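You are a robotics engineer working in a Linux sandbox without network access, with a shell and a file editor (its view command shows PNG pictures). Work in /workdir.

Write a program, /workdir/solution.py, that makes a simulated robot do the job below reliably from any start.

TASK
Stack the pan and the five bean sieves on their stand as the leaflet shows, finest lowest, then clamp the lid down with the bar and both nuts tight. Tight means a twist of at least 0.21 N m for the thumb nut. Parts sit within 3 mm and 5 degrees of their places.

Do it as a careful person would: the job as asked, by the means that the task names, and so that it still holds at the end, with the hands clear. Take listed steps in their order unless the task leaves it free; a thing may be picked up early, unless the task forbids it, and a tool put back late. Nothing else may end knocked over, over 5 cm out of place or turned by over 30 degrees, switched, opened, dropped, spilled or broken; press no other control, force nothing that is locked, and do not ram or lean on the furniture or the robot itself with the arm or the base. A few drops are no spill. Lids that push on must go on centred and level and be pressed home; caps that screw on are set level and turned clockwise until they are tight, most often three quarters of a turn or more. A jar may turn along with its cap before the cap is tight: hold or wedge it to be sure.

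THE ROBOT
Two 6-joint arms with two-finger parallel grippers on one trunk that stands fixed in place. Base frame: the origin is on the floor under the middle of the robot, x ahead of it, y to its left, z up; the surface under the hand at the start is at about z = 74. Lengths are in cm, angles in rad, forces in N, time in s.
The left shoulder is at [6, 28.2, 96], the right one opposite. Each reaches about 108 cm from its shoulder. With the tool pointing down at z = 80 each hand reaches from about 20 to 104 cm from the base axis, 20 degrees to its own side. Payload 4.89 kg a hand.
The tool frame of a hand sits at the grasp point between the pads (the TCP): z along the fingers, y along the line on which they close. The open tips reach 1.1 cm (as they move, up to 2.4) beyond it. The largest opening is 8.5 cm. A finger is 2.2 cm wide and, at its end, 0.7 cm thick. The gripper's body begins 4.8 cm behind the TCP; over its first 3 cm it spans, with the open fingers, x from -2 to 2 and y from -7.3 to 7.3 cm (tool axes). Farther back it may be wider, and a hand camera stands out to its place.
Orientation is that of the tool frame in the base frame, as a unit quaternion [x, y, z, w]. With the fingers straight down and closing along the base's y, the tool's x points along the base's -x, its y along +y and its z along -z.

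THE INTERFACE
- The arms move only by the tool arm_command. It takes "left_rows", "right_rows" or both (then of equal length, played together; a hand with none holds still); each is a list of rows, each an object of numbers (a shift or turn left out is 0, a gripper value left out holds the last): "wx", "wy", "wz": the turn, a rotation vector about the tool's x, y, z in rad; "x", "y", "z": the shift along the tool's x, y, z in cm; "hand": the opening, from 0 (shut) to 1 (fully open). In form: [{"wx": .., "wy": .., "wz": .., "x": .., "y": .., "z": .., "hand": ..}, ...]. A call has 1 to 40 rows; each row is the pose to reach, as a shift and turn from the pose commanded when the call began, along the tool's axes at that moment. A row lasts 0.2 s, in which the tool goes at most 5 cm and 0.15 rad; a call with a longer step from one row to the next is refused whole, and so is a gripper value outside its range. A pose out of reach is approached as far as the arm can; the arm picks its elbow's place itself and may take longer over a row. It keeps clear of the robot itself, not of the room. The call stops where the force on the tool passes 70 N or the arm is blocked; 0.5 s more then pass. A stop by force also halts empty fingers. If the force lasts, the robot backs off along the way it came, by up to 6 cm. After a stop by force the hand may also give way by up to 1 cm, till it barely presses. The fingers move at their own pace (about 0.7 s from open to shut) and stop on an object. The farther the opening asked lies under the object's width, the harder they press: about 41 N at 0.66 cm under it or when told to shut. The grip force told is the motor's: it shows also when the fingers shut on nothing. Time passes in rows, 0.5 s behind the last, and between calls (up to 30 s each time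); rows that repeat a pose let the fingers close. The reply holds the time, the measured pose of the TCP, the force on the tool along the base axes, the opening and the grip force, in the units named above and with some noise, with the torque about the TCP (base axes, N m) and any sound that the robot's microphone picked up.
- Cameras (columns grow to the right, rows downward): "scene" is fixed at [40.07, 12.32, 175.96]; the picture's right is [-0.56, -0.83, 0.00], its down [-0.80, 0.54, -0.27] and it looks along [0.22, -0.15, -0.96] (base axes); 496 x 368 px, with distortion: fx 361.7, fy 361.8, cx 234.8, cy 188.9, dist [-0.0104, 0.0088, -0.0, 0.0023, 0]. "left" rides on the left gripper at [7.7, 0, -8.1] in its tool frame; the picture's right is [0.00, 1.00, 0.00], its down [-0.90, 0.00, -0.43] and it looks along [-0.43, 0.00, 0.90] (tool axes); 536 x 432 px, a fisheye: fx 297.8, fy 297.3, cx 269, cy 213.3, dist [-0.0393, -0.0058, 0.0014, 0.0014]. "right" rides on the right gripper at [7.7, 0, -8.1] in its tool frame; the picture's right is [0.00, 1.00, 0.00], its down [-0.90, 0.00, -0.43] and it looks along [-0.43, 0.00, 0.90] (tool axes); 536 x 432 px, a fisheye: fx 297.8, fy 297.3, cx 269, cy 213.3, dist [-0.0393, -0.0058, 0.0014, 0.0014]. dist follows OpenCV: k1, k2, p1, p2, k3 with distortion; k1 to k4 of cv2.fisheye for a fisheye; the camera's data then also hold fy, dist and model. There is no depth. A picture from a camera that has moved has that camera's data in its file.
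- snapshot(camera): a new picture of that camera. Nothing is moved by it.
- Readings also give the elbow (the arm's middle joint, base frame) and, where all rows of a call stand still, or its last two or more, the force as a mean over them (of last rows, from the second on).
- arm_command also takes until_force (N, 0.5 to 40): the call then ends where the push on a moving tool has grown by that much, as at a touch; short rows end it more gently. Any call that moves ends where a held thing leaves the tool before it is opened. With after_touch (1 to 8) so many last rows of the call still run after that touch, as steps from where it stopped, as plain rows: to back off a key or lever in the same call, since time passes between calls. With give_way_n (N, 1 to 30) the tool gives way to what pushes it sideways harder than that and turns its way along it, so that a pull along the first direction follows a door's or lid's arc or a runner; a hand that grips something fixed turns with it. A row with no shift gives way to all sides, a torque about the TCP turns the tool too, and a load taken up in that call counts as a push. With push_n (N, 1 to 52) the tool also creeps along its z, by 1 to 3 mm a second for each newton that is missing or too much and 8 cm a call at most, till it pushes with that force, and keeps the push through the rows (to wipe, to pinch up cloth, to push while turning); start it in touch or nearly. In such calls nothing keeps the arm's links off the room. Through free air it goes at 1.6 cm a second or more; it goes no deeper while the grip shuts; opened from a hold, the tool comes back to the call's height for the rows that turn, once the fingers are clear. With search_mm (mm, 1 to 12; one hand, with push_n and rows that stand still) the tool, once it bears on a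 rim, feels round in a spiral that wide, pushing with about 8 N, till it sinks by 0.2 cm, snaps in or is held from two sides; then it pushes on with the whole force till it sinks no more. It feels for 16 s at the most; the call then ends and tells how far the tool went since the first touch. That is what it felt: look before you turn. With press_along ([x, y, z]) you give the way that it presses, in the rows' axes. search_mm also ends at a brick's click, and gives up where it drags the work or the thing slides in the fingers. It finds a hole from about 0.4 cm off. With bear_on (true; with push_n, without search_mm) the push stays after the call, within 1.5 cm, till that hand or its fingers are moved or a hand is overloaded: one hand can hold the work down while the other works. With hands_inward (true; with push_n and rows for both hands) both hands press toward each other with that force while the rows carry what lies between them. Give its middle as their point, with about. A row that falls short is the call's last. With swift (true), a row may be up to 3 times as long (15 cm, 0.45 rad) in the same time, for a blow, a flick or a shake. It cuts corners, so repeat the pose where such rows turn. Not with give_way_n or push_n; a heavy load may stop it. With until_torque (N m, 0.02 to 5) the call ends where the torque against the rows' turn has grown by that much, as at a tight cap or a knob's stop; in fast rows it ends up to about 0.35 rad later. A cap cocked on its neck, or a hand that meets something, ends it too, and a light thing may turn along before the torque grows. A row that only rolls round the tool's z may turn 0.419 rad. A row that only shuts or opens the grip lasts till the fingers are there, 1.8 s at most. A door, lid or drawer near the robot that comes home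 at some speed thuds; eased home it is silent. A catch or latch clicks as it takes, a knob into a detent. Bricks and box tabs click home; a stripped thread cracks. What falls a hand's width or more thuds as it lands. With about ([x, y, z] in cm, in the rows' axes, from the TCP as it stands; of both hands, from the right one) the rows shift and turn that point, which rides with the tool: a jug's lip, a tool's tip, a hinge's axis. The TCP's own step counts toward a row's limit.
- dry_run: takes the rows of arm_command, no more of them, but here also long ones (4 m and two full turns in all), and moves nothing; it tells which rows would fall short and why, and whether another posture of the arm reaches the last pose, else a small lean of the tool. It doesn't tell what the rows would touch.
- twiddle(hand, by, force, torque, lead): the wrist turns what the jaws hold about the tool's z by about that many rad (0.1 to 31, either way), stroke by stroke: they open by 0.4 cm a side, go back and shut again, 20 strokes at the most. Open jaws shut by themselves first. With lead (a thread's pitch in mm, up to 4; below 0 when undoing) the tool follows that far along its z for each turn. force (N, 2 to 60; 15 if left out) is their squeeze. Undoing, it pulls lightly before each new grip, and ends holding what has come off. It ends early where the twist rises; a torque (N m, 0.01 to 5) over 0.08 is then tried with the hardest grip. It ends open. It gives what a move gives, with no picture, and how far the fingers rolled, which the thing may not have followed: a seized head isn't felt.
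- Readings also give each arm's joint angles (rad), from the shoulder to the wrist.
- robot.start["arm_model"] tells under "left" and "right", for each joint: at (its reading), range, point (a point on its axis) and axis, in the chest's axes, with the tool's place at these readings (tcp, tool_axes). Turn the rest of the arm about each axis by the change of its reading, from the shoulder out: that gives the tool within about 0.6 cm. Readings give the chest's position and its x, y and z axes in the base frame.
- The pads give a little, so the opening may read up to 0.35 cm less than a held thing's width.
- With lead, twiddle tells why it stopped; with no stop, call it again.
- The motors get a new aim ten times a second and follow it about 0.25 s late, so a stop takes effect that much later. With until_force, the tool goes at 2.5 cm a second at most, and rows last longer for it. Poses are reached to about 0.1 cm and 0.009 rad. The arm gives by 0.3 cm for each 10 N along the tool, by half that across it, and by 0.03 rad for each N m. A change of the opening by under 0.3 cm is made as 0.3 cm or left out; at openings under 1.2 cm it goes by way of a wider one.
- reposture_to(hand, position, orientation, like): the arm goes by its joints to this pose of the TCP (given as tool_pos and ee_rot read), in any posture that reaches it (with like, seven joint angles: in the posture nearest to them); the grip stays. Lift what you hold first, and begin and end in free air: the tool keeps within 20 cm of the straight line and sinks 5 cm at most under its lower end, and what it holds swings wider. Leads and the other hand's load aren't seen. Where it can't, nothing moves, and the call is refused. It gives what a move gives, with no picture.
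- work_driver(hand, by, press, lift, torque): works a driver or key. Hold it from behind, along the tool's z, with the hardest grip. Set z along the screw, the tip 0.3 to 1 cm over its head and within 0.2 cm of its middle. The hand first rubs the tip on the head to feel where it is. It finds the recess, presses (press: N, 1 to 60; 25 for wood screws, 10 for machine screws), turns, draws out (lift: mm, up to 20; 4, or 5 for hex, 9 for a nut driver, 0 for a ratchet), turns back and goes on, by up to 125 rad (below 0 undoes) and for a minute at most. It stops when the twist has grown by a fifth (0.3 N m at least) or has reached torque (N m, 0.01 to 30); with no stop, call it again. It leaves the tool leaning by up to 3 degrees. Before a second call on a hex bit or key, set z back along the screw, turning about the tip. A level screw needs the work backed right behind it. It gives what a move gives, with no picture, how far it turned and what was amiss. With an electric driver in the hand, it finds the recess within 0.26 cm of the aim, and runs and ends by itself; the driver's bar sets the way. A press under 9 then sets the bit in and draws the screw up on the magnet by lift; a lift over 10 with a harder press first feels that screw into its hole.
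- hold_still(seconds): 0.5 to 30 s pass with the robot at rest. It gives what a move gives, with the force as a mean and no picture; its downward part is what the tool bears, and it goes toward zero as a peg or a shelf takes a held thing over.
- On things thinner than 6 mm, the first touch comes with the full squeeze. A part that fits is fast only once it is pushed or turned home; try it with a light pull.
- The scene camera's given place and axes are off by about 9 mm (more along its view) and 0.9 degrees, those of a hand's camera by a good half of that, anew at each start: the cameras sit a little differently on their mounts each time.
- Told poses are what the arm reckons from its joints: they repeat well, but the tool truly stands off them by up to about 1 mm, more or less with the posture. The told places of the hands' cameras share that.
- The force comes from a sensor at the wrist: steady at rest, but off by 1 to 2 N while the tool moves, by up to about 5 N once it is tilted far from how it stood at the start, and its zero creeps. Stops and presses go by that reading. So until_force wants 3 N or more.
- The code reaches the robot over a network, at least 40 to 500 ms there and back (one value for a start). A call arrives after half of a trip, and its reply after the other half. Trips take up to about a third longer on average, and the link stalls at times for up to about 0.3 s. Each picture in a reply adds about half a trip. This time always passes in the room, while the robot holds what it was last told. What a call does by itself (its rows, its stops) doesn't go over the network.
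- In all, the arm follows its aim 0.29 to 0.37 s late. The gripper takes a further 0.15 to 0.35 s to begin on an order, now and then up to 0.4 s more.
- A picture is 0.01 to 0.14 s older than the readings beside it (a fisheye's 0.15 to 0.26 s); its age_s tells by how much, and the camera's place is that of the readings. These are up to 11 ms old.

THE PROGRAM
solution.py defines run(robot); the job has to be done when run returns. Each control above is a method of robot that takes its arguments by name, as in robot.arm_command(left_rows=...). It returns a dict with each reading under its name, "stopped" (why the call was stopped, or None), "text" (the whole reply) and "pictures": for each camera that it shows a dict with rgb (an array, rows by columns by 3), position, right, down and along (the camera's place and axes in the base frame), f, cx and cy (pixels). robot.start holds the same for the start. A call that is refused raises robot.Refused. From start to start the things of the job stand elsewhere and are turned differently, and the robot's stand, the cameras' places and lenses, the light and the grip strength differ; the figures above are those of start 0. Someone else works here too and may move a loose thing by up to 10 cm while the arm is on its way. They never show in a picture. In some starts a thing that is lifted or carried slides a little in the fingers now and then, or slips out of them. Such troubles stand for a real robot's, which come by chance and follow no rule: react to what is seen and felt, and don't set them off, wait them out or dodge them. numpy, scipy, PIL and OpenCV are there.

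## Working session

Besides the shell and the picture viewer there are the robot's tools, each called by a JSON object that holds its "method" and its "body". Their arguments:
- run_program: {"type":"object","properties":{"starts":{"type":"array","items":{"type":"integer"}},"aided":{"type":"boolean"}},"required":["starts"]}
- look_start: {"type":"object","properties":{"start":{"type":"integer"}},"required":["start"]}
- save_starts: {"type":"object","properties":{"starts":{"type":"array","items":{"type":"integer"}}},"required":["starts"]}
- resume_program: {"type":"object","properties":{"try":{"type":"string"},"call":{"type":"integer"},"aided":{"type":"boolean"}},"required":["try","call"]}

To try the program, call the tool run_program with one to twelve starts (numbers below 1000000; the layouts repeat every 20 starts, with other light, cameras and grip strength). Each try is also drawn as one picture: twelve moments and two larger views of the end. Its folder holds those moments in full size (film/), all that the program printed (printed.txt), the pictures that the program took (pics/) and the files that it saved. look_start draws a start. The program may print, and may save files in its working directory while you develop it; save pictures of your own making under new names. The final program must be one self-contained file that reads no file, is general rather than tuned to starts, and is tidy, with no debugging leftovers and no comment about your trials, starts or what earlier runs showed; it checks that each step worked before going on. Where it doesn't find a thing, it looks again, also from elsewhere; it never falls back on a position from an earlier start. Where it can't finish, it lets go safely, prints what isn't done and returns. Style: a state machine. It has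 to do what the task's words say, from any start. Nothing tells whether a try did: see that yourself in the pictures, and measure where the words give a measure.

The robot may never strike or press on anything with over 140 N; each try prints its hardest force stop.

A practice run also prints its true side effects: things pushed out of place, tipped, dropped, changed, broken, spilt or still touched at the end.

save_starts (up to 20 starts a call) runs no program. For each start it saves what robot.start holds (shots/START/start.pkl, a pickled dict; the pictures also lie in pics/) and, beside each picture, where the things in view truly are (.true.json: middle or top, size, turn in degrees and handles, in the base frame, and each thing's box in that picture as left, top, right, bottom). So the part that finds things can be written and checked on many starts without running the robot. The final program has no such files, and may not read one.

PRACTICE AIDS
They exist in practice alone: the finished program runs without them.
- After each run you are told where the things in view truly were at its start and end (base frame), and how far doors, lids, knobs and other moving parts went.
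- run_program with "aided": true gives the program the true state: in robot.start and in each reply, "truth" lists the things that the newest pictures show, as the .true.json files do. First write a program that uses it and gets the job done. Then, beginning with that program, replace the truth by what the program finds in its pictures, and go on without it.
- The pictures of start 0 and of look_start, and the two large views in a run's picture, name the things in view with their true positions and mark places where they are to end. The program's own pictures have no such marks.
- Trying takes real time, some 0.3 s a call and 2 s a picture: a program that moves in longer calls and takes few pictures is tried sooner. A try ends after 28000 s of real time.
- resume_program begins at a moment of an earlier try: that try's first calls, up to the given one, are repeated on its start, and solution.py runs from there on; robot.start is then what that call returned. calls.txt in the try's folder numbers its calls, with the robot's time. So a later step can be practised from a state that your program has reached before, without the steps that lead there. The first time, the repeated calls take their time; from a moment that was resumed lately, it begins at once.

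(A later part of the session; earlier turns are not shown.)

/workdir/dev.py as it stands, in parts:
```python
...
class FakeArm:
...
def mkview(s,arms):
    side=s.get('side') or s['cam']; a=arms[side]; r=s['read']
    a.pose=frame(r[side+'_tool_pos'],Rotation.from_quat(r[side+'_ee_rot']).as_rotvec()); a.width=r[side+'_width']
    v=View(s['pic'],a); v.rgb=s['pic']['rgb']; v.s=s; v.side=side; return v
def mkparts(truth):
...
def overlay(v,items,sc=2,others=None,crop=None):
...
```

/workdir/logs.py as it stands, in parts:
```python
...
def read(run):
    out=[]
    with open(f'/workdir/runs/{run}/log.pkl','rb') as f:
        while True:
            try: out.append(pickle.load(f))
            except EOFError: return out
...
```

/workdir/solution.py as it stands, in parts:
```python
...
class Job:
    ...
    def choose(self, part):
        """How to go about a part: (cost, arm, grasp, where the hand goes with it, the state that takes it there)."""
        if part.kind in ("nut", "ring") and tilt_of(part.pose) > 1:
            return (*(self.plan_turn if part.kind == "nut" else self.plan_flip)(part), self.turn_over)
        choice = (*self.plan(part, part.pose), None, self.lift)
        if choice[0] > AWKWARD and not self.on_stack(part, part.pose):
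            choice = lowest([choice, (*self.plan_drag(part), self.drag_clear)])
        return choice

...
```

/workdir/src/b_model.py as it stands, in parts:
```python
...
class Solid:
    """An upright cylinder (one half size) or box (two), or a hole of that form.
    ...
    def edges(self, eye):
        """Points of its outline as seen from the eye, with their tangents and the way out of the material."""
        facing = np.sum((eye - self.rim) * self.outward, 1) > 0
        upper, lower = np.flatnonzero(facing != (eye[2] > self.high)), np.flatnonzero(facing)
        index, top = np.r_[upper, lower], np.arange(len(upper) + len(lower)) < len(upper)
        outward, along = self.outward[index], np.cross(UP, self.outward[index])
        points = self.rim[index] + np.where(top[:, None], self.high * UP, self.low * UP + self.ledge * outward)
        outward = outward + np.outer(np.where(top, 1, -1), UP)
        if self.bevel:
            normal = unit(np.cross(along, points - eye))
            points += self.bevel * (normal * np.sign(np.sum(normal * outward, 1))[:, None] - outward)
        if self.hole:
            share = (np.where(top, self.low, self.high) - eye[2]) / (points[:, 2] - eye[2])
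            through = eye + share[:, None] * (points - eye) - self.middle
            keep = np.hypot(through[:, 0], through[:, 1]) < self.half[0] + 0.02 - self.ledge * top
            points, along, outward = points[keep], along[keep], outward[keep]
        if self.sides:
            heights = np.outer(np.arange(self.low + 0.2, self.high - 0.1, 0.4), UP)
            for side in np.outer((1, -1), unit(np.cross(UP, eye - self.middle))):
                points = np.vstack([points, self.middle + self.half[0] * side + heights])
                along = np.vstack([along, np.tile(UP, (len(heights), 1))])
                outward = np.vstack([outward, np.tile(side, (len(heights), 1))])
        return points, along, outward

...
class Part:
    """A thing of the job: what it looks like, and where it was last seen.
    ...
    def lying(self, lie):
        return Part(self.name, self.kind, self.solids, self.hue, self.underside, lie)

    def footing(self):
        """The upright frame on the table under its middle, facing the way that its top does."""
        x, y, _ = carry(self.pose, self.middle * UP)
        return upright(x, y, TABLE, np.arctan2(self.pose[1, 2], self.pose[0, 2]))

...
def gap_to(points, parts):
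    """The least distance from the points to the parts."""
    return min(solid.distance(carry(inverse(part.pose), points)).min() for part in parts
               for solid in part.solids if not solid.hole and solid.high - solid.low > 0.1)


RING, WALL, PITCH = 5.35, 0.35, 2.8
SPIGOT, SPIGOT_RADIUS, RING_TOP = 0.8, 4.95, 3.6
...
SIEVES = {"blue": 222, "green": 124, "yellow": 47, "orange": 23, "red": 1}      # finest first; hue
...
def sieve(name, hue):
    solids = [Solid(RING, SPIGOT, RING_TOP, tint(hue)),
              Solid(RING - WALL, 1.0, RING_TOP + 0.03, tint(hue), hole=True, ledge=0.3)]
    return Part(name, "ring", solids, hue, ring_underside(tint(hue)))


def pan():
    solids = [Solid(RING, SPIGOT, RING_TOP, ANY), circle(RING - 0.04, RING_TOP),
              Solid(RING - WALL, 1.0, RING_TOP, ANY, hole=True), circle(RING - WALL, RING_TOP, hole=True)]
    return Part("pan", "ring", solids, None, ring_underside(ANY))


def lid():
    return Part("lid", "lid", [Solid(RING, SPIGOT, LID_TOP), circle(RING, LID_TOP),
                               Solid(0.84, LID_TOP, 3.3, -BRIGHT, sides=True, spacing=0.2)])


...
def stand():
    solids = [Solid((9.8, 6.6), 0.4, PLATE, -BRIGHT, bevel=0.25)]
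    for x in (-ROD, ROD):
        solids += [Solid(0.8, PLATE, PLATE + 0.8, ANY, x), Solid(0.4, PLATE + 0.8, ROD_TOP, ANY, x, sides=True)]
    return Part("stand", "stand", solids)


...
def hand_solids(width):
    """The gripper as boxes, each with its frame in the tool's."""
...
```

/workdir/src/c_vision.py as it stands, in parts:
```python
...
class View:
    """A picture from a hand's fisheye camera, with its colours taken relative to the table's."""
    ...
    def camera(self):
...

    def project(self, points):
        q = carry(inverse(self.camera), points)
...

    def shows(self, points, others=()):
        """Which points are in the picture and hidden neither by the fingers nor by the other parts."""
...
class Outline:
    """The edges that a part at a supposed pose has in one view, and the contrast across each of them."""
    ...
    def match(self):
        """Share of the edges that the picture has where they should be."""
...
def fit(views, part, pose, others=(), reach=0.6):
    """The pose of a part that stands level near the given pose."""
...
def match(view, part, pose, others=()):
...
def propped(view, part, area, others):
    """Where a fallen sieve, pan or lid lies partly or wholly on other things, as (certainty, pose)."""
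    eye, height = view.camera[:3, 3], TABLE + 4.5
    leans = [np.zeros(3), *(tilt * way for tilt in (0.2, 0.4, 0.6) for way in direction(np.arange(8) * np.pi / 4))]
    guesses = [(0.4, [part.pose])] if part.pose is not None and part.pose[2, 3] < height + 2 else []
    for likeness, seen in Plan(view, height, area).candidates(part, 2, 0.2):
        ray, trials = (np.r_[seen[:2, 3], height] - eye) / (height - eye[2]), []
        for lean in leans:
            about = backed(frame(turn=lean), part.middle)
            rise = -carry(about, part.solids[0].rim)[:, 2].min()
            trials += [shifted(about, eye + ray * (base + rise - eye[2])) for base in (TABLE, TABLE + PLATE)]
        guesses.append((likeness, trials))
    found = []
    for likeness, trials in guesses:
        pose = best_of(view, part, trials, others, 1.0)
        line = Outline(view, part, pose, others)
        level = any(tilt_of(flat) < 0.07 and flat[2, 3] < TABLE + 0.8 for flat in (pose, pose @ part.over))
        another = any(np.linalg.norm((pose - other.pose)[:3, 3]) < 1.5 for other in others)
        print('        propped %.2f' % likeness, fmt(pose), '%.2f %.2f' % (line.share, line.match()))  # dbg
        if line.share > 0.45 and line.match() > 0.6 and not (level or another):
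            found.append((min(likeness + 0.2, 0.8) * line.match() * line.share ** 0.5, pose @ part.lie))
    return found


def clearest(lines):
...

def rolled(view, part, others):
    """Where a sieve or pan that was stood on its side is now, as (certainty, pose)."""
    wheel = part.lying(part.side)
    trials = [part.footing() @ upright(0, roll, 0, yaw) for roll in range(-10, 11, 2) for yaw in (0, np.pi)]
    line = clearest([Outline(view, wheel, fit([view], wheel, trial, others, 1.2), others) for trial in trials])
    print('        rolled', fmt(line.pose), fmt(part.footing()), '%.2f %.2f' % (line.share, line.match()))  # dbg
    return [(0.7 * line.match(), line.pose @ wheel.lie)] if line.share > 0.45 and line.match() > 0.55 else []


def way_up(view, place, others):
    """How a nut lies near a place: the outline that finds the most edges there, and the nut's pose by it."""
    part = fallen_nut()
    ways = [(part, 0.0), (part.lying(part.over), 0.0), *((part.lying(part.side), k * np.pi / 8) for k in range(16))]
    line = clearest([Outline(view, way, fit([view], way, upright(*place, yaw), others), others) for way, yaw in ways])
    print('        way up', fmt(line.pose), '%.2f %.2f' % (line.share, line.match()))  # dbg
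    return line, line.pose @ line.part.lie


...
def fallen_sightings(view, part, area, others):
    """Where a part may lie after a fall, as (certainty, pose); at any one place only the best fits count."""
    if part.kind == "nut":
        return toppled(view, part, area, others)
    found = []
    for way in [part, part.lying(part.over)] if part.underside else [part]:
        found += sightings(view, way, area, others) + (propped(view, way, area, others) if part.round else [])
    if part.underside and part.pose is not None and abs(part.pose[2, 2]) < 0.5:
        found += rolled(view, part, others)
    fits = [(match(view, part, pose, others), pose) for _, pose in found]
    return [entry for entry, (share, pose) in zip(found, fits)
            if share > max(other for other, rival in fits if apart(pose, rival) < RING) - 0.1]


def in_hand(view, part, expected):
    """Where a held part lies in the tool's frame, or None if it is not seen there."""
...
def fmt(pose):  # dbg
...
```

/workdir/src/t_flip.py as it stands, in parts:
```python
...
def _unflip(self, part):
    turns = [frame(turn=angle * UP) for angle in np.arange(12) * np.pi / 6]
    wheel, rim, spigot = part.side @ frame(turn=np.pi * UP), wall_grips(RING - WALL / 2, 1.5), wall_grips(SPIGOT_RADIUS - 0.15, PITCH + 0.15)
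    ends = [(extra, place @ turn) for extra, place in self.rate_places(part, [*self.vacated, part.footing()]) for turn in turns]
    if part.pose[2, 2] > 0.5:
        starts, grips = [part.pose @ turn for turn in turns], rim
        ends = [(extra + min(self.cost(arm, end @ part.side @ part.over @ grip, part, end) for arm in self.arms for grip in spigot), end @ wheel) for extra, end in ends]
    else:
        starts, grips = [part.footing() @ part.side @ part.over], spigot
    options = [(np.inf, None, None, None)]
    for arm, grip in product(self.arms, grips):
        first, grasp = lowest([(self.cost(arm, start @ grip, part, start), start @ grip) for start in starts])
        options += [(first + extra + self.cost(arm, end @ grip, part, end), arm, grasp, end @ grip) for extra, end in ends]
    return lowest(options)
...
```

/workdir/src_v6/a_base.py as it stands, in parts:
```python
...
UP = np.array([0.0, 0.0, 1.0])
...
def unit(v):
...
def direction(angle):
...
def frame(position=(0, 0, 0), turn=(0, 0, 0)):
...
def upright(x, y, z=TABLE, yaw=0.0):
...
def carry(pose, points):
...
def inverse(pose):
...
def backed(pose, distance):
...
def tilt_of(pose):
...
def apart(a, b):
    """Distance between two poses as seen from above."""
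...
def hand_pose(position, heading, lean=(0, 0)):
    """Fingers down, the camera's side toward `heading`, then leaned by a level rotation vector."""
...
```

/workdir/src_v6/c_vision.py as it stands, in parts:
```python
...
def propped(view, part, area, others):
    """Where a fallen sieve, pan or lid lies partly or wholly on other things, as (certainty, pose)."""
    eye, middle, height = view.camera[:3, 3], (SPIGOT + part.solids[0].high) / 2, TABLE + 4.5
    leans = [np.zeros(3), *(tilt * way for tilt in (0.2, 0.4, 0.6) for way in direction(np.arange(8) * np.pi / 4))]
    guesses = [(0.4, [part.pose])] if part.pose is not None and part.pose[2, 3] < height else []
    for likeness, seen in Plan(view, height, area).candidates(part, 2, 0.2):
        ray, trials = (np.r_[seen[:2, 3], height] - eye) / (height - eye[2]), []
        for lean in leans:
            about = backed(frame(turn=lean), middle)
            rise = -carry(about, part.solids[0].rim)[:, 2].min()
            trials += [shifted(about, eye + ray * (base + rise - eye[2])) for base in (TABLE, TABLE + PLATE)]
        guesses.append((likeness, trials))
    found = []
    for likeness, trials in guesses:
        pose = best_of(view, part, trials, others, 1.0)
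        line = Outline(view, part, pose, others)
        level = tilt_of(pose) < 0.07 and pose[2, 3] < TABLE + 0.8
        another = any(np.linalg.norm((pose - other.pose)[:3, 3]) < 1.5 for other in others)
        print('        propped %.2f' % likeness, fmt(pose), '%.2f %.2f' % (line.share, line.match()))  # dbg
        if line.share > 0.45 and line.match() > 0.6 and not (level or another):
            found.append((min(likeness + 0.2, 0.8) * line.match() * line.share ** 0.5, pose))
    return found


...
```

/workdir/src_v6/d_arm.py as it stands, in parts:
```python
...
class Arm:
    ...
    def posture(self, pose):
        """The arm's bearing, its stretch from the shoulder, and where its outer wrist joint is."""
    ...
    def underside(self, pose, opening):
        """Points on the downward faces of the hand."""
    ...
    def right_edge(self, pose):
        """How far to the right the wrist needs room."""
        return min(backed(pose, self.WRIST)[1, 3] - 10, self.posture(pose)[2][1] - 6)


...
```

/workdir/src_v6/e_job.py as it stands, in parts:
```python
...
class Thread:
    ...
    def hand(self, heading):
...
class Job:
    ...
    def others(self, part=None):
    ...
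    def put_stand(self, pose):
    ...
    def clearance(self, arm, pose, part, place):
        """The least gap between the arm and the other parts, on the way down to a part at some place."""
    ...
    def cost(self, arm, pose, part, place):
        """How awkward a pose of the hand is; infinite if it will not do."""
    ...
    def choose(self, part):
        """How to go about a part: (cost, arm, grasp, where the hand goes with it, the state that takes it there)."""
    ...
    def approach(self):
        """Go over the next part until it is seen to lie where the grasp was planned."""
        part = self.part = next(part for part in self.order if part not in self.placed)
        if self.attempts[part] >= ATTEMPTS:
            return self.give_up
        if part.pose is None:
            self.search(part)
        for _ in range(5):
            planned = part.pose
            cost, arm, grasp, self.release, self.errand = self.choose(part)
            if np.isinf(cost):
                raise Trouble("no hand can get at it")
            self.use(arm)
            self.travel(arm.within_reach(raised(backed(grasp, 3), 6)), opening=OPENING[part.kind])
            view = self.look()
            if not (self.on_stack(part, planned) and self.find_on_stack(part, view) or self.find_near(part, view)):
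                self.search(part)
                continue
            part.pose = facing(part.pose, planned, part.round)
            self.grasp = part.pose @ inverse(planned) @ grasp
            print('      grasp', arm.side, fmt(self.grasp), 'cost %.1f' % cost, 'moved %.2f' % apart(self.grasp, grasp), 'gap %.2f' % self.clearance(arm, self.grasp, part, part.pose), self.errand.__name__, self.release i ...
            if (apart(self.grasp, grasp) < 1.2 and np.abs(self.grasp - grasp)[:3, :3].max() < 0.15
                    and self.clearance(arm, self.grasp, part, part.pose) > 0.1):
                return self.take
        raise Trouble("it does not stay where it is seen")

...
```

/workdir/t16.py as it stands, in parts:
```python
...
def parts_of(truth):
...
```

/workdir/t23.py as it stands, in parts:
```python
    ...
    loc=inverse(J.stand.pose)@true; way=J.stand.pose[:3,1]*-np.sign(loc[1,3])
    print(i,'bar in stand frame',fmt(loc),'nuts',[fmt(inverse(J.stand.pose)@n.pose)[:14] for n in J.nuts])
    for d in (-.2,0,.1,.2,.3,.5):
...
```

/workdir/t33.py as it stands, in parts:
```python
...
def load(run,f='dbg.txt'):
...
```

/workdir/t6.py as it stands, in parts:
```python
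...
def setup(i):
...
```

```bash
cd /workdir; python3 - <<'E'
p='/workdir/src/b_model.py'; s=open(p).read()
s=s.replace('''def lid():''','''def wheel(ring):
    """A sieve or pan that stands on its side, where its flanks and its spigot make the outline."""
    body = Solid(RING, 0, RING_TOP, ring.solids[0].tone, ledge=SPIGOT_RADIUS - RING, sides=True)
    return Part(ring.name, ring.kind, [body, *ring.solids[1:]], ring.hue, ring.underside, ring.side)


def lid():''')
open(p,'w').write(s)
p='/workdir/src/c_vision.py'; s=open(p).read()
s=s.replace("part.pose[2, 3] < height + 2 else","part.pose[2, 3] < height else")
a=s.index('def rolled'); b=s.index('def way_up')
s=s[:a]+'''def rolled(view, part, others):
    """Where a sieve or pan that was stood on its side is now, as (certainty, pose)."""
    model, trials = wheel(part), [part.footing() @ frame((0, roll, 0)) for roll in range(-10, 11, 2)]
    line = clearest([Outline(view, model, fit([view], model, trial, others, 1.2), others) for trial in trials])
    print('        rolled', fmt(line.pose), fmt(part.footing()), '%.2f %.2f' % (line.share, line.match()))  # dbg
    return [(0.8 * line.match(), line.pose @ model.lie)] if line.share > 0.4 and line.match() > 0.5 else []


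'''+s[b:]
s=s.replace('''    if part.underside and part.pose is not None and abs(part.pose[2, 2]) < 0.5:
        found += rolled(view, part, others)
    fits = [(match(view, part, pose, others), pose) for _, pose in found]
    return [entry for entry, (share, pose) in zip(found, fits)
            if share > max(other for other, rival in fits if apart(pose, rival) < RING) - 0.1]
''','''    fits = [(match(view, part, pose, others), pose) for _, pose in found]
    found = [entry for entry, (share, pose) in zip(found, fits)
             if share > max(other for other, rival in fits if apart(pose, rival) < RING) - 0.1]
    on_side = part.underside and part.pose is not None and abs(part.pose[2, 2]) < 0.5
    return found + (rolled(view, part, others) if on_side else [])
''')
open(p,'w').write(s)
p='/workdir/src/d_arm.py'; s=open(p).read()
s=s.replace('''        """How far to the right the wrist needs room."""
        return min(backed(pose, self.WRIST)[1, 3] - 10, self.posture(pose)[2][1] - 6)
''','''        """How far to the right the wrist needs room; more so where the hand lies low and backs off sideways."""
        return min(backed(pose, self.WRIST)[1, 3] - 10, self.posture(pose)[2][1] - 6) - 5 * (pose[2, 2] > -0.7)
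''')
open(p,'w').write(s)
E
cat > t41.py <<'E'
from dev import *
import io,contextlib
W=pickle.load(open('wheels.pkl','rb')); ims=[]
YAW={0:-120,1:30,2:30,3:30,4:-58,5:-58,6:-58,7:-58,8:60,9:60,10:60,11:-120,12:-120,13:60,14:55,15:55,16:-120,17:60,18:-60,19:-60,20:-60,21:90,22:-90}
for i,(r,d,mount,fing,n,pose,O,c) in enumerate(W):
    v=View.__new__(View); v.__dict__.update(d); v.arm=FakeArm(v.side); v.arm.mount=mount; v.arm.calibrated=True
    v.fingers=[(f,s[1]) for f,s in zip(fing,hand_solids(2.05 if v.hand[2,3]<95 else 8.5))]
    p=pan() if n=='pan' else sieve(n,SIEVES[n]); O=mkparts(O); m=wheel(p)
    y=np.radians(YAW[i]); p.pose=upright(*(c[:2]+.4*direction(y)[:2]+np.random.randn(2)*.4),74,y)@p.side
    b=io.StringIO()
    with contextlib.redirect_stdout(b): f=rolled(v,p,O)
    print(i,n,v.hand[2,3].round(),b.getvalue().strip()[-10:],[('%.2f'%e[0],(carry(e[1],1.8*UP)-c).round(2)) for e in f])
    if v.hand[2,3]<95 and i in (2,9,11,14,17,19,22,0) and f:
        q=v.project(c).astype(int); x0=int(np.clip(q[0]-110,0,536-220)); y0=int(np.clip(q[1]-110,0,432-220))
        ims.append(overlay(v,[(m,f[0][1]@inverse(m.lie))],2,None,crop=(x0,y0,x0+220,y0+220)))
ims+=[0*ims[0]]*8; cv2.imwrite('v/a.png',np.vstack([np.hstack(ims[:4]),np.hstack(ims[4:8])]))
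E
python3 t41.py
```

```text
0 pan 87.0  0.85 0.68 [('0.55', array([-0.08, -0.04, -0.05]))]
1 blue 87.0  0.83 0.58 [('0.46', array([ 0.12, -0.17, -0.05]))]
2 blue 87.0  0.68 0.45 []
3 blue 108.0  1.00 0.73 [('0.58', array([ 0.04, -0.02, -0.05]))]
4 pan 108.0  1.00 0.64 [('0.51', array([ 0.02, -0.23,  0.05]))]
5 pan 110.0  1.00 0.81 [('0.65', array([ 0.06, -0.24,  0.05]))]
6 pan 110.0  1.00 0.82 [('0.65', array([-0.  , -0.15,  0.05]))]
7 pan 87.0  0.83 0.77 [('0.62', array([ 0.22, -0.16,  0.05]))]
8 pan 108.0  1.00 0.86 [('0.69', array([ 0.06, -0.2 , -0.05]))]
9 pan 87.0  0.62 0.57 [('0.46', array([ 0.12, -0.2 , -0.05]))]
10 yellow 87.0  0.84 0.77 [('0.62', array([ 0.05,  0.06, -0.05]))]
11 yellow 87.0  0.72 0.51 [('0.41', array([-0.18, -0.13,  0.05]))]
12 yellow 108.0  1.00 0.71 [('0.56', array([ 0.1 , -0.24,  0.05]))]
13 red 87.0  0.88 0.70 [('0.56', array([-0.03,  0.02, -0.05]))]
14 red 87.0  0.69 0.53 [('0.43', array([ 0.19, -0.18,  0.05]))]
15 red 108.0  1.00 0.72 [('0.57', array([ 0.09, -0.3 ,  0.05]))]
16 pan 87.0  0.86 0.72 [('0.57', array([0.03, 0.05, 0.05]))]
17 pan 87.0  0.85 0.41 []
18 yellow 87.0  0.85 0.71 [('0.56', array([-0.07,  0.05, -0.05]))]
19 yellow 87.0  0.67 0.50 []
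20 yellow 108.0  1.00 0.86 [('0.69', array([-0.03,  0.14, -0.05]))]
21 red 87.0  0.87 0.77 [('0.62', array([-0.02, -0.02, -0.05]))]
22 red 87.0  0.70 0.49 []
```

View /workdir/v/a.png

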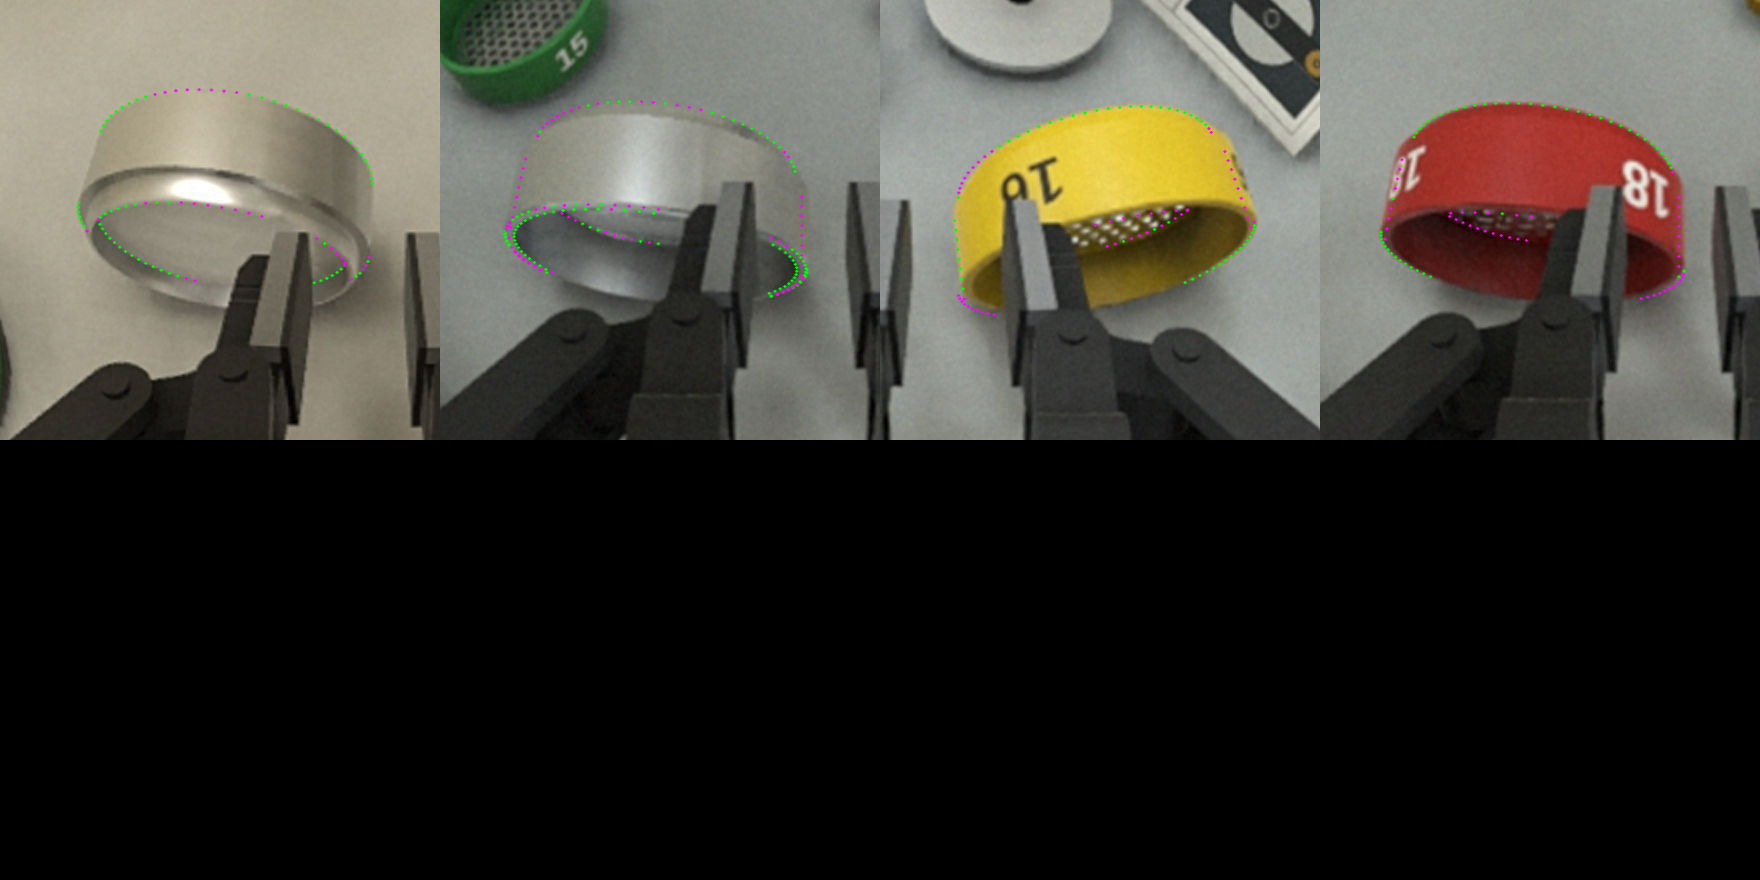

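```bash
cd /workdir; python3 - <<'E'
p='/workdir/src/b_model.py'; s=open(p).read()
s=s.replace('''            for side in np.outer((1, -1), unit(np.cross(UP, eye - self.middle))):
''','''            x, y, _ = eye - self.middle
            flank = np.arccos(min(self.half[0] / (np.hypot(x, y) + 1e-9), 0.5))
            for side in direction(np.arctan2(y, x) + np.array([flank, -flank])):
''')
s=s.replace('''[body, *ring.solids[1:]], ring.hue''','''[body, *(solid for solid in ring.solids[1:] if solid.high - solid.low < 0.1)], ring.hue''')
open(p,'w').write(s)
E
sed -i 's/16:-120,17:60/16:-120,17:60/' t41.py; python3 t41.py | cut -c1-80 > o41a.txt
sed -i 's/\[body, \*(solid for solid in ring.solids\[1:\] if solid.high - solid.low < 0.1)\]/[body]/' src/b_model.py;  python3 t41.py | cut -c1-80 > o41b.txt; paste o41a.txt o41b.txt | grep pan; grep -v pan o41b.txt; grep -n "rolled\|^INV\|^TRUTH pan" runs/033_start1112/dbg.txt | head
```

```text
0 pan 87.0  0.84 0.69 [('0.55', array([-0.06, -0.06, -0.05]))]	0 pan 87.0  0.85 0.68 [('0.55', array([-0.07, -0.03, -0.05]))]
4 pan 108.0  1.00 0.64 [('0.51', array([ 0.02, -0.23,  0.05]))]	4 pan 108.0  1.00 0.64 [('0.51', array([ 0.02, -0.23,  0.05]))]
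5 pan 110.0  1.00 0.81 [('0.65', array([ 0.06, -0.24,  0.05]))]	5 pan 110.0  1.00 0.81 [('0.65', array([ 0.06, -0.24,  0.05]))]
6 pan 110.0  1.00 0.81 [('0.65', array([ 0.01, -0.14,  0.05]))]	6 pan 110.0  1.00 0.75 [('0.60', array([ 0.01, -0.15,  0.05]))]
7 pan 87.0  0.83 0.77 [('0.62', array([ 0.21, -0.16,  0.05]))]	7 pan 87.0  0.83 0.77 [('0.62', array([ 0.22, -0.16,  0.05]))]
8 pan 108.0  1.00 0.86 [('0.69', array([ 0.06, -0.2 , -0.05]))]	8 pan 108.0  1.00 0.86 [('0.69', array([ 0.06, -0.2 , -0.05]))]
9 pan 87.0  0.64 0.63 [('0.50', array([ 0.12, -0.21, -0.05]))]	9 pan 87.0  0.65 0.50 []
16 pan 87.0  0.86 0.71 [('0.56', array([0.03, 0.05, 0.05]))]	16 pan 87.0  0.86 0.72 [('0.57', array([0.03, 0.05, 0.05]))]
17 pan 87.0  0.85 0.43 []	17 pan 87.0  0.85 0.44 []
1 blue 87.0  0.83 0.55 [('0.44', array([ 0.11, -0.23, -0.05]))]
2 blue 87.0  0.74 0.71 [('0.57', array([ 0.13,  0.07, -0.05]))]
3 blue 108.0  1.00 0.71 [('0.57', array([ 0.03, -0.01, -0.05]))]
10 yellow 87.0  0.84 0.76 [('0.61', array([ 0.05,  0.06, -0.05]))]
11 yellow 87.0  0.79 0.79 [('0.63', array([-0.03, -0.17,  0.05]))]
12 yellow 108.0  1.00 0.72 [('0.57', array([ 0.11, -0.25,  0.05]))]
13 red 87.0  0.88 0.70 [('0.56', array([-0.03,  0.02, -0.05]))]
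14 red 87.0  0.76 0.74 [('0.59', array([ 0.2 , -0.2 ,  0.05]))]
15 red 108.0  1.00 0.71 [('0.57', array([ 0.09, -0.3 ,  0.05]))]
18 yellow 87.0  0.85 0.72 [('0.57', array([-0.06,  0.05, -0.05]))]
19 yellow 87.0  0.70 0.80 [('0.64', array([ 0.07, -0.02, -0.05]))]
20 yellow 108.0  1.00 0.86 [('0.69', array([-0.04,  0.14, -0.05]))]
21 red 87.0  0.86 0.77 [('0.62', array([-0.02, -0.02, -0.05]))]
22 red 87.0  0.78 0.72 [('0.58', array([-0.03, -0.16, -0.05]))]
36:TRUTH pan [([72.6, -29.1, 79.3], 90)] [ 72.8 -28.6  79.4] 90
43:        rolled (72.44 -29.37 74.00 t 0.0 0.0 y 58.5) (72.57 -28.92 74.00 t 0.0 -0.0 y -120.0) 0.82 0.64
51:        rolled (72.39 -29.52 74.00 t 0.0 0.0 y -121.6) (72.44 -29.37 74.00 t 0.0 0.0 y 58.5) 0.83 0.78
59:        rolled (72.43 -29.39 74.00 t 0.0 0.0 y 58.4) (72.39 -29.52 74.00 t 0.0 -0.0 y -121.6) 0.82 0.60
66:TRUTH pan [] [ 72.4 -29.5  75.8] 180
75:INVERTED pan
95:        rolled (64.13 -23.17 74.00 t 0.0 0.0 y 54.8) (72.57 -29.15 74.00 t 0.0 -0.0 y -119.5) 1.00 0.35
171:        rolled (56.45 20.51 74.00 t 0.0 0.0 y -58.7) (56.16 20.44 74.00 t 0.0 -0.0 y -60.0) 0.85 0.71
188:INVERTED yellow
207:        rolled (55.75 20.56 74.00 t 0.0 0.0 y -56.6) (56.16 20.44 74.00 t 0.0 -0.0 y -60.0) 0.62 0.38
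```

```bash
cd /workdir; python3 - <<'E'
p='/workdir/src/b_model.py'; s=open(p).read()
s=s.replace('''    return Part(ring.name, ring.kind, [body], ring.hue, ring.underside, ring.side)
''','''    circles = [solid for solid in ring.solids if solid.high - solid.low < 0.1]
    return Part(ring.name, ring.kind, [body, *circles], ring.hue, ring.underside, ring.side)
''')
open(p,'w').write(s)
p='/workdir/src/e_job.py'; s=open(p).read()
s=s.replace("PITCH + 0.15)","PITCH + 0.1)")
open(p,'w').write(s)
E
sed -i 's/PITCH + 0.15/PITCH + 0.1/' src/t_flip.py
cat > t42.py <<'E'
# fallen rings: is the way up read right?
from t33 import *
from t16 import parts_of
import sys,io,contextlib,gc
from multiprocessing import Pool
def work(run):
    f='dbg.txt' if os.path.exists(f'runs/{run}/dbg.txt') else 'printed.txt'
    arms,S=load(run,f); out=[]; seen={}; first={}
    for s in S:
        if s['side']=='scene' or not s['truth']: continue
        P=parts_of(s['truth'])
        for p in P:
            if p.kind!='ring': continue
            c=np.array(p.t['centre']); first.setdefault(p.name,c)
            if s['call']<40 or c[2]>79 or (np.linalg.norm(c-first[p.name])<1 and p.t['tilt']<5): continue
            st=[q for q in P if q.kind=='stand']
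            if st and np.linalg.norm(c[:2]-st[0].pose[:2,3])<1: continue
            v=mkview(s,arms); d=np.linalg.norm(c-v.camera[:3,3])
            O=[q for q in P if q is not p and q.t['tilt']<5 and q.t['centre'][2]<95]
            if v.arm.width<1.9 or d>46 or v.hand[2,3]<84 or not v.shows(c[None]+UP,O)[0]: continue
            l=seen.setdefault((p.name,p.t['tilt']//5,round(c[0]),round(c[1])),[])
            if len(l)>=3 or any(np.linalg.norm(v.hand[:3,3]-e)<6 for e in l) or 60<p.t['tilt']<120: continue
            l.append(v.hand[:3,3]); p.pose=None; t0=time.time()
            with contextlib.redirect_stdout(io.StringIO()): F=fallen_sightings(v,p,((c[0]-12,c[0]+12),(c[1]-12,c[1]+12)),O)
            F.sort(key=lambda e:-e[0])
            if not F: res='NONE'
            else:
                ce,pose=F[0]; err=np.linalg.norm(carry(pose,1.8*UP)-c); tl=np.degrees(tilt_of(pose))
                res='%s %.2f err %.1f tilt %.0f'%('ok' if err<0.8 and abs(tl-p.t['tilt'])<6 else 'WRONG',ce,err,tl)
            out.append('%s c%d %s t%d d%.0f: %s %.0fs'%(run,s['call'],p.name,p.t['tilt'],d,res,time.time()-t0))
    del S; gc.collect()
    return out
if __name__=='__main__':
    for run in sys.argv[1:]: print('\n'.join(work(run)),flush=True)
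E
(OMP_NUM_THREADS=1 timeout 560 python3 t42.py 028_start1040 028_start1043 028_start1046 028_start1049 033_start1101 033_start1112 > o42a.txt 2>&1 &) ; OMP_NUM_THREADS=1 timeout 560 python3 t42.py 028_start1051 028_start1053 028_start1055 028_start1058 033_start1104 > o42b.txt 2>&1; sleep 20; cat o42a.txt o42b.txt | grep -c ": ok"; cat o42a.txt o42b.txt | grep -v ": ok"; grep "t1[678][0-9]" o42?.txt | cut -c10-
```

```text
38
028_start1040 c48 pan t0 d41: NONE 3s
028_start1040 c51 pan t0 d46: NONE 3s
028_start1040 c54 pan t0 d44: NONE 3s
028_start1040 c161 pan t0 d44: NONE 3s
028_start1040 c204 blue t0 d43: WRONG 0.58 err 0.9 tilt 168 1s
028_start1043 c159 yellow t28 d43: WRONG 0.52 err 0.8 tilt 149 2s
028_start1043 c162 yellow t28 d42: WRONG 0.58 err 0.3 tilt 20 3s
028_start1046 c103 blue t26 d21: NONE 2s
028_start1049 c57 pan t7 d45: NONE 3s
028_start1049 c69 pan t7 d43: WRONG 0.43 err 0.6 tilt 0 3s
028_start1051 c57 pan t168 d41: WRONG 0.52 err 1.0 tilt 180 3s
028_start1053 c54 pan t0 d46: WRONG 0.42 err 1.5 tilt 168 3s
028_start1053 c57 pan t0 d43: WRONG 0.50 err 1.1 tilt 167 3s
028_start1051 c54 pan t168 d42: ok 0.60 err 0.2 tilt 170 3s
028_start1051 c57 pan t168 d41: WRONG 0.52 err 1.0 tilt 180 3s
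028_start1051 c60 pan t168 d21: ok 0.55 err 0.1 tilt 167 4s
033_start1104 c82 pan t180 d42: ok 0.60 err 0.3 tilt 180 3s
033_start1104 c85 pan t180 d21: ok 0.51 err 0.2 tilt 180 3s
```

```bash
cd /workdir; cat > t43.py <<'E'
from t33 import *
from t16 import parts_of
import sys,io,contextlib,gc
for run,calls in (('028_start1040',{204:'blue',48:'pan'}),('028_start1043',{159:'yellow'}),('028_start1053',{54:'pan',57:'pan'}),('028_start1051',{54:'pan',57:'pan',63:'pan'}),('033_start1104',{82:'pan',85:'pan'}),('033_start1101',{68:'pan',71:'pan',81:'pan',160:'blue'})):
    arms,S=load(run,'dbg.txt' if os.path.exists(f'runs/{run}/dbg.txt') else 'printed.txt')
    for s in S:
        if s['call'] in calls:
            P=parts_of(s['truth']); p=[p for p in P if p.name==calls[s['call']]][0]; c=np.array(p.t['centre']); v=mkview(s,arms); O=[q for q in P if q is not p and q.t['tilt']<5 and q.t['centre'][2]<95]; p.pose=None
            area=((c[0]-12,c[0]+12),(c[1]-12,c[1]+12)); o=''
            for way in (p,p.lying(p.over)):
                for fn in (sightings,propped):
                    with contextlib.redirect_stdout(io.StringIO()): F=fn(v,way,area,O)
                    o+=' | '+' '.join('c%.2f m%.2f t%.0f'%(ce,match(v,p,q,O),np.degrees(tilt_of(q))) for ce,q in F)
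            print(run,s['call'],p.name,c,'t%d d%.0f'%(p.t['tilt'],np.linalg.norm(c-v.camera[:3,3])),o)
    del S; gc.collect()
E
python3 t43.py
```

```text
028_start1040 48 pan [ 62.5 -28.3  75.8] t0 d41  |  |  |  | 
028_start1040 204 blue [68.6 16.7 75.8] t0 d43  | c0.49 m0.61 t0 |  | c0.44 m0.55 t180 | c0.58 m0.72 t168
028_start1043 159 yellow [71.6  9.2 77.8] t28 d43  |  | c0.50 m0.68 t25 |  | c0.52 m0.72 t149
028_start1053 54 pan [ 71.4 -19.7  75.8] t0 d46  | c0.19 m0.58 t0 |  |  | c0.42 m0.68 t168
028_start1053 57 pan [ 71.4 -19.7  75.8] t0 d43  | c0.48 m0.61 t0 |  |  | c0.50 m0.62 t167
028_start1051 54 pan [ 53.8 -36.7  76.8] t168 d42  |  |  | c0.35 m0.51 t180 | c0.60 m0.76 t170
028_start1051 57 pan [ 53.8 -36.7  76.8] t168 d41  | c0.41 m0.53 t0 |  | c0.52 m0.67 t180 | 
028_start1051 63 pan [ 53.8 -36.7  76.8] t168 d41  |  | c0.50 m0.62 t10 | c0.52 m0.65 t180 | c0.63 m0.80 t170
033_start1104 82 pan [ 71.  -24.1  75.8] t180 d42  | c0.47 m0.58 t0 |  | c0.60 m0.75 t180 | 
033_start1104 85 pan [ 71.  -24.1  75.8] t180 d21  |  |  | c0.51 m0.78 t180 | 
033_start1101 68 pan [ 51.9 -30.8  75.8] t180 d42  | c0.48 m0.60 t0 | c0.56 m0.71 t10 | c0.60 m0.75 t180 | c0.71 m0.89 t175
033_start1101 71 pan [ 51.9 -30.8  75.8] t180 d20  |  |  |  | 
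033_start1101 81 pan [ 53.2 -26.5  75.8] t180 d43  | c0.48 m0.60 t0 |  | c0.56 m0.69 t180 | 
033_start1101 160 blue [60.6 19.8 75.8] t180 d41  |  |  | c0.57 m0.71 t180 | 
```

```bash
cd /workdir; sed -e "s/ or (np.linalg.norm(c-first\[p.name\])<1 and p.t\['tilt'\]<5)//; s/s\['call'\]<40/s['call']<30/; s/d>46/d>24/" t42.py > t44.py
(OMP_NUM_THREADS=1 timeout 560 python3 t44.py 028_start1040 028_start1043 028_start1046 028_start1049 019_start1001 019_start1002 019_start1005 019_start1008 020_start1023 020_start1024 > o42a.txt 2>&1 &) ; OMP_NUM_THREADS=1 timeout 560 python3 t44.py 028_start1051 028_start1053 028_start1055 028_start1058 019_start1012 019_start1014 019_start1017 020_start1026 020_start1027 020_start1029 > o42b.txt 2>&1; sleep 30; cat o42a.txt o42b.txt | grep -c ": ok";cat o42a.txt o42b.txt | grep -c "pan.*: ok"; cat o42a.txt o42b.txt | grep -v ": ok"
```

```text
0
0
Traceback (most recent call last):
ValueError: not enough values to unpack (expected 2, got 0)

During handling of the above exception, another exception occurred:

Traceback (most recent call last):
  File "/workdir/t44.py", line 34, in <module>
    for run in sys.argv[1:]: print('\n'.join(work(run)),flush=True)
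                                             ~~~~^^^^^
  File "/workdir/t44.py", line 20, in work
    if v.arm.width<1.9 or d>24 or v.hand[2,3]<84 or not v.shows(c[None]+UP,O)[0]: continue
                                                        ~~~~~~~^^^^^^^^^^^^^^
  File "/workdir/src/c_vision.py", line 37, in shows
    back = inverse(pose)
  File "/workdir/src/a_base.py", line 51, in inverse
    return np.linalg.inv(pose)
           ~~~~~~~~~~~~~^^^^^^
numpy.linalg.LinAlgError: 0-dimensional array given. Array must be at least two-dimensional
Traceback (most recent call last):
ValueError: not enough values to unpack (expected 2, got 0)

During handling of the above exception, another exception occurred:

Traceback (most recent call last):
  File "/workdir/t44.py", line 34, in <module>
    for run in sys.argv[1:]: print('\n'.join(work(run)),flush=True)
                                             ~~~~^^^^^
  File "/workdir/t44.py", line 20, in work
    if v.arm.width<1.9 or d>24 or v.hand[2,3]<84 or not v.shows(c[None]+UP,O)[0]: continue
                                                        ~~~~~~~^^^^^^^^^^^^^^
  File "/workdir/src/c_vision.py", line 37, in shows
    back = inverse(pose)
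  File "/workdir/src/a_base.py", line 51, in inverse
    return np.linalg.inv(pose)
           ~~~~~~~~~~~~~^^^^^^
numpy.linalg.LinAlgError: 0-dimensional array given. Array must be at least two-dimensional
```

```bash
cd /workdir; sed -i "s/            F.sort(key/            p.pose=p.true; F.sort(key/" t44.py t42.py
(OMP_NUM_THREADS=1 timeout 500 python3 t44.py 028_start1040 028_start1043 028_start1046 028_start1049 019_start1001 019_start1002 019_start1005 019_start1008 020_start1023 020_start1024 > o42a.txt 2>&1 &) ; OMP_NUM_THREADS=1 timeout 500 python3 t44.py 028_start1051 028_start1053 028_start1055 028_start1058 019_start1012 019_start1014 019_start1017 020_start1026 020_start1027 020_start1029 > o42b.txt 2>&1; while pgrep -f t44.py >/dev/null; do sleep 3; done; cat o42a.txt o42b.txt | grep -c ": ok";cat o42a.txt o42b.txt | grep -c "pan.*: ok"; cat o42a.txt o42b.txt | grep -v ": ok" | tail -30 | cut -c1-150
```

```text
181
40
028_start1040 c60 pan t0 d22: NONE 4s
028_start1046 c103 blue t26 d21: NONE 2s
028_start1049 c66 green t0 d23: NONE 2s
020_start1023 c147 yellow t29 d20: NONE 2s
019_start1014 c147 yellow t29 d20: NONE 3s
020_start1026 c103 blue t29 d20: NONE 3s
```

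```bash
cd /workdir; python3 - <<'E'
p='/workdir/src/e_job.py'; s=open(p).read()
s=s.replace('''        if part.kind in ("nut", "ring") and tilt_of(part.pose) > 1:
            return (*(self.plan_turn if part.kind == "nut" else self.plan_flip)(part), self.turn_over)
''','''        if part.kind in ("nut", "ring") and tilt_of(part.pose) > 1:
            choice = (*(self.plan_turn if part.kind == "nut" else self.plan_flip)(part), self.turn_over)
            if np.isfinite(choice[0]) or tilt_of(part.pose) < 2:
                return choice
            part.pose = part.footing()      # from afar its two faces look alike, so it is worth a close look
''')
s=s.replace('''            planned = part.pose
            cost, arm, grasp, self.release, self.errand = self.choose(part)
''','''            cost, arm, grasp, self.release, self.errand = self.choose(part)
            planned = part.pose
''')
open(p,'w').write(s)
E
cat > t45.py <<'E'
from t6 import *
def one(i):
    rng=np.random.default_rng(i); out=[]
    for k in range(4):
        J=setup(i)
        for p in [J.stand]+J.order: p.pose=p.pose@upright(*rng.normal(0,.2,2),0,rng.normal(0,.01))
        for p in J.layers: J.placed.append(p)
        J.put_stand(J.stand.pose); o=''
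        for p in J.order[7:]:
            c,a,g,rel,er=J.choose(p)
            o+=' inf' if np.isinf(c) else ' %s%.0f/g%.1f'%('D' if rel is not None else '',c,min(9,J.clearance(a,g,p,p.pose)))
            J.placed.append(p); J.put_stand(J.stand.pose)
        out.append(o)
    return '%2d'%i+' |'.join(out)
if __name__=='__main__':
    for s in Pool(2).map(one,list(map(int,sys.argv[1:])) or range(20)): print(s)
E
OMP_NUM_THREADS=1 python3 t45.py
```

```text
 0 11/g0.5 6/g6.1 5/g9.0 | 9/g0.8 6/g6.3 5/g9.0 | 11/g0.5 6/g6.3 5/g9.0 | 9/g0.8 6/g6.1 5/g9.0
 1 D17/g0.6 5/g9.0 6/g8.1 | D18/g0.5 5/g9.0 6/g8.3 | D21/g0.4 5/g9.0 6/g8.6 | D23/g0.3 5/g9.0 6/g8.6
 2 4/g8.6 5/g4.2 5/g9.0 | 4/g8.6 5/g3.1 5/g9.0 | 4/g8.5 5/g3.1 5/g9.0 | 4/g8.3 5/g3.1 5/g9.0
 3 5/g4.8 8/g1.7 5/g5.3 | 5/g5.6 8/g2.2 5/g5.3 | 5/g5.9 7/g1.8 5/g5.9 | 5/g5.1 8/g1.4 5/g6.0
 4 4/g7.7 6/g4.4 5/g9.0 | 4/g7.9 6/g3.7 5/g9.0 | 4/g7.8 6/g4.5 5/g9.0 | 4/g8.2 6/g4.0 5/g9.0
 5 4/g7.0 5/g4.2 5/g9.0 | 4/g6.9 5/g3.9 5/g9.0 | 4/g7.2 5/g4.0 5/g9.0 | 4/g7.3 5/g3.9 5/g9.0
 6 5/g9.0 7/g3.1 5/g9.0 | 5/g9.0 7/g3.1 5/g9.0 | 5/g9.0 6/g3.0 5/g9.0 | 5/g9.0 7/g3.7 5/g9.0
 7 D18/g0.4 6/g2.6 4/g4.6 | D22/g0.3 6/g2.7 4/g4.7 | D21/g0.3 6/g2.8 4/g4.7 | D20/g0.3 6/g2.8 4/g4.3
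 8 4/g8.1 5/g5.0 5/g9.0 | 4/g8.5 5/g4.3 5/g9.0 | 4/g8.3 5/g4.7 5/g9.0 | 4/g8.4 5/g4.7 5/g9.0
 9 6/g2.3 10/g0.9 D13/g1.7 | 5/g3.1 D12/g2.6 D13/g1.8 | 4/g3.0 12/g0.6 D12/g1.8 | 6/g2.1 12/g0.6 D13/g1.4
10 3/g4.0 6/g2.7 5/g3.3 | 3/g4.6 6/g3.3 5/g3.4 | 3/g4.4 6/g3.1 5/g3.1 | 3/g4.6 6/g3.2 5/g3.0
11 4/g5.8 4/g9.0 10/g9.0 | 4/g5.7 4/g9.0 10/g9.0 | 4/g5.7 4/g9.0 10/g9.0 | 4/g6.0 4/g9.0 10/g9.0
12 5/g4.0 7/g3.3 7/g1.7 | 5/g3.6 7/g3.1 7/g1.8 | 5/g3.6 7/g3.4 7/g1.5 | 5/g3.7 7/g3.1 6/g2.1
13 4/g9.0 5/g4.2 5/g5.4 | 4/g9.0 5/g4.7 6/g6.2 | 4/g9.0 5/g4.6 6/g5.8 | 4/g9.0 5/g5.2 6/g6.1
14 D22/g0.3 10/g1.2 5/g3.9 | D22/g0.3 D11/g3.1 5/g3.2 | D18/g0.4 11/g0.9 5/g4.0 | D19/g0.4 10/g1.2 5/g3.6
15 6/g6.7 D16/g1.5 6/g9.0 | 6/g6.7 D15/g2.0 6/g9.0 | 6/g6.9 14/g0.7 6/g9.0 | 6/g6.8 15/g0.6 6/g9.0
16 4/g4.0 5/g7.9 9/g9.0 | 4/g3.6 5/g7.3 9/g9.0 | 4/g4.2 5/g7.1 9/g9.0 | 5/g3.9 5/g6.9 9/g9.0
17 6/g1.7 9/g2.1 5/g9.0 | 5/g1.9 9/g1.6 5/g8.6 | 6/g1.5 9/g1.5 5/g8.6 | 5/g2.0 10/g1.1 5/g9.0
18 D20/g0.4 D11/g2.0 5/g9.0 | D17/g0.6 D12/g1.9 5/g9.0 | D16/g0.8 D11/g1.9 5/g9.0 | D18/g0.7 11/g0.5 5/g9.0
19 4/g6.5 5/g4.1 5/g9.0 | 4/g6.2 5/g4.5 5/g9.0 | 4/g6.1 5/g4.5 5/g9.0 | 4/g6.5 5/g4.6 5/g9.0
```

```bash
cd /workdir; cat > t46.py <<'E'
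from t6 import *
for i in (1,7,14,18):
    J=setup(i)
    for p in J.layers: J.placed.append(p)
    J.put_stand(J.stand.pose); p=J.bar
    print(i,'bar in stand',fmt(inverse(J.stand.pose)@p.pose))
    R=[]
    for arm in J.arms:
        for h in (0,np.pi):
            for x in (-8.3,-8,-7,7,8,8.3):
                for lean in (0,-.3,.3,-.6,.6):
                    g=backed(p.pose@hand_pose(3.0*UP,h)@frame(np.array((x,0,2.)),(0,lean,0)),2)
                    c=J.cost(arm,g,p,p.pose)
                    if np.isfinite(c):
                        u=arm.underside(g,4.3); who=min(J.others(p),key=lambda o:gap_to(u,[o]))
                        k=np.argmin([gap_to(q[None],[who]) for q in u])
                        R.append((c+.5*abs(x)+5*abs(lean),arm.side,h,x,lean,J.clearance(arm,g,p,p.pose),who.name,carry(inverse(g),u[k]).round(1)))
    for r in sorted(R,key=lambda r:r[0])[:4]: print('   %.1f %s h%.0f x%.1f lean%.1f gap %.2f %s %s'%r)
E
python3 t46.py; grep -n "no hand" -B12 -A8 runs/032_start74/dbg.txt | cut -c1-160 | grep -v "^[0-9]*-== "
```

```text
1 bar in stand (1.88 -10.37 0.00 t 0.0 0.0 y 1.0)
   13.1 right h3 x-8.3 lean0.6 gap 0.73 stand [0.5 3.6 0.7]
   13.3 right h0 x8.3 lean-0.6 gap 0.73 stand [-0.4 -3.6  0.7]
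   14.4 right h0 x-8.3 lean0.0 gap 0.36 stand [ 1.4 -3.6  0.7]
   14.5 right h0 x8.3 lean-0.3 gap 0.44 stand [-0.4 -3.6  0.7]
7 bar in stand (0.25 -10.11 0.00 t 0.0 0.0 y -2.0)
   15.9 right h3 x-7.0 lean0.0 gap 0.28 stand [1.4 3.6 0.7]
   16.0 right h0 x7.0 lean0.0 gap 0.28 stand [-1.4 -3.6  0.7]
   16.0 right h3 x-8.0 lean0.0 gap 0.29 stand [1.4 3.6 0.7]
   16.0 right h3 x-8.3 lean0.0 gap 0.29 stand [1.4 3.6 0.7]
14 bar in stand (-0.92 -10.22 0.00 t 0.0 0.0 y 1.0)
   16.0 right h0 x-7.0 lean0.0 gap 0.28 stand [ 1.4 -3.6  0.7]
   16.1 left h3 x7.0 lean0.0 gap 0.28 stand [-1.3  3.6  0.7]
   16.3 right h0 x-8.0 lean0.0 gap 0.28 stand [ 1.4 -3.6  0.7]
   16.4 right h0 x-8.3 lean0.0 gap 0.29 stand [ 1.4 -3.6  0.7]
18 bar in stand (4.24 -10.19 0.00 t 0.0 0.0 y 3.0)
   8.2 right h0 x8.3 lean0.0 gap 1.22 stand [-1.4 -3.6  0.7]
   8.5 right h3 x-8.3 lean0.0 gap 1.22 stand [1.4 3.6 0.7]
   8.9 right h0 x8.0 lean0.0 gap 0.93 stand [-1.4 -3.6  0.7]
   9.2 right h3 x-8.0 lean0.0 gap 0.93 stand [1.4 3.6 0.7]
145-      in hand lid (0.00 -0.02 4.14 t 0.0 0.0 y -135.3) 0.83 | loose (0.01 -0.01 4.04 t 0.0 0.1 y -135.3) 0.90 
146-      stand (59.79 -13.86 74.00 t 0.0 0.0 y 89.3) None
147-      mark red (59.76 -13.79 90.00 t 0.0 0.0 y 89.2) 1.0 off [0.17 0.13 0.  ]
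149-      in hand lid (0.03 0.03 4.13 t 0.0 0.0 y -135.3) 0.92 | loose (0.03 0.03 4.07 t 0.1 -0.1 y -135.3) 0.98 
150-   [181 t=321.9 stopped in row 10 (right hand): the force on the tool changed by as much as was asked; the]
151-      touched True short -0.00 [-0.03  0.02] [-0.9  0.1  1.2]
153-      stand (59.76 -13.85 74.00 t 0.0 0.0 y 89.3) 0.8930041152263375
154-      seated lid (0.04 0.09 0.08 t 0.1 0.1 y -0.0) 0.8440366972477065
157:bar: no hand can get at it
160-      stand (59.79 -13.82 74.00 t 0.0 0.0 y 89.2) 0.9191616766467066
161-      seated bar (0.48 0.23 0.02 t -0.0 0.1 y -1.1) 0.05925925925925926
162-      on stack bar (-1.09 -0.31 2.30 t -1.0 0.1 y -2.2) 0.24299065420560748
163-      find bar 0.95 (49.60 -12.77 74.00 t 0.0 0.0 y 90.3)
165-      find bar 0.82 (49.54 -12.74 74.00 t 0.0 0.0 y 90.2)
```

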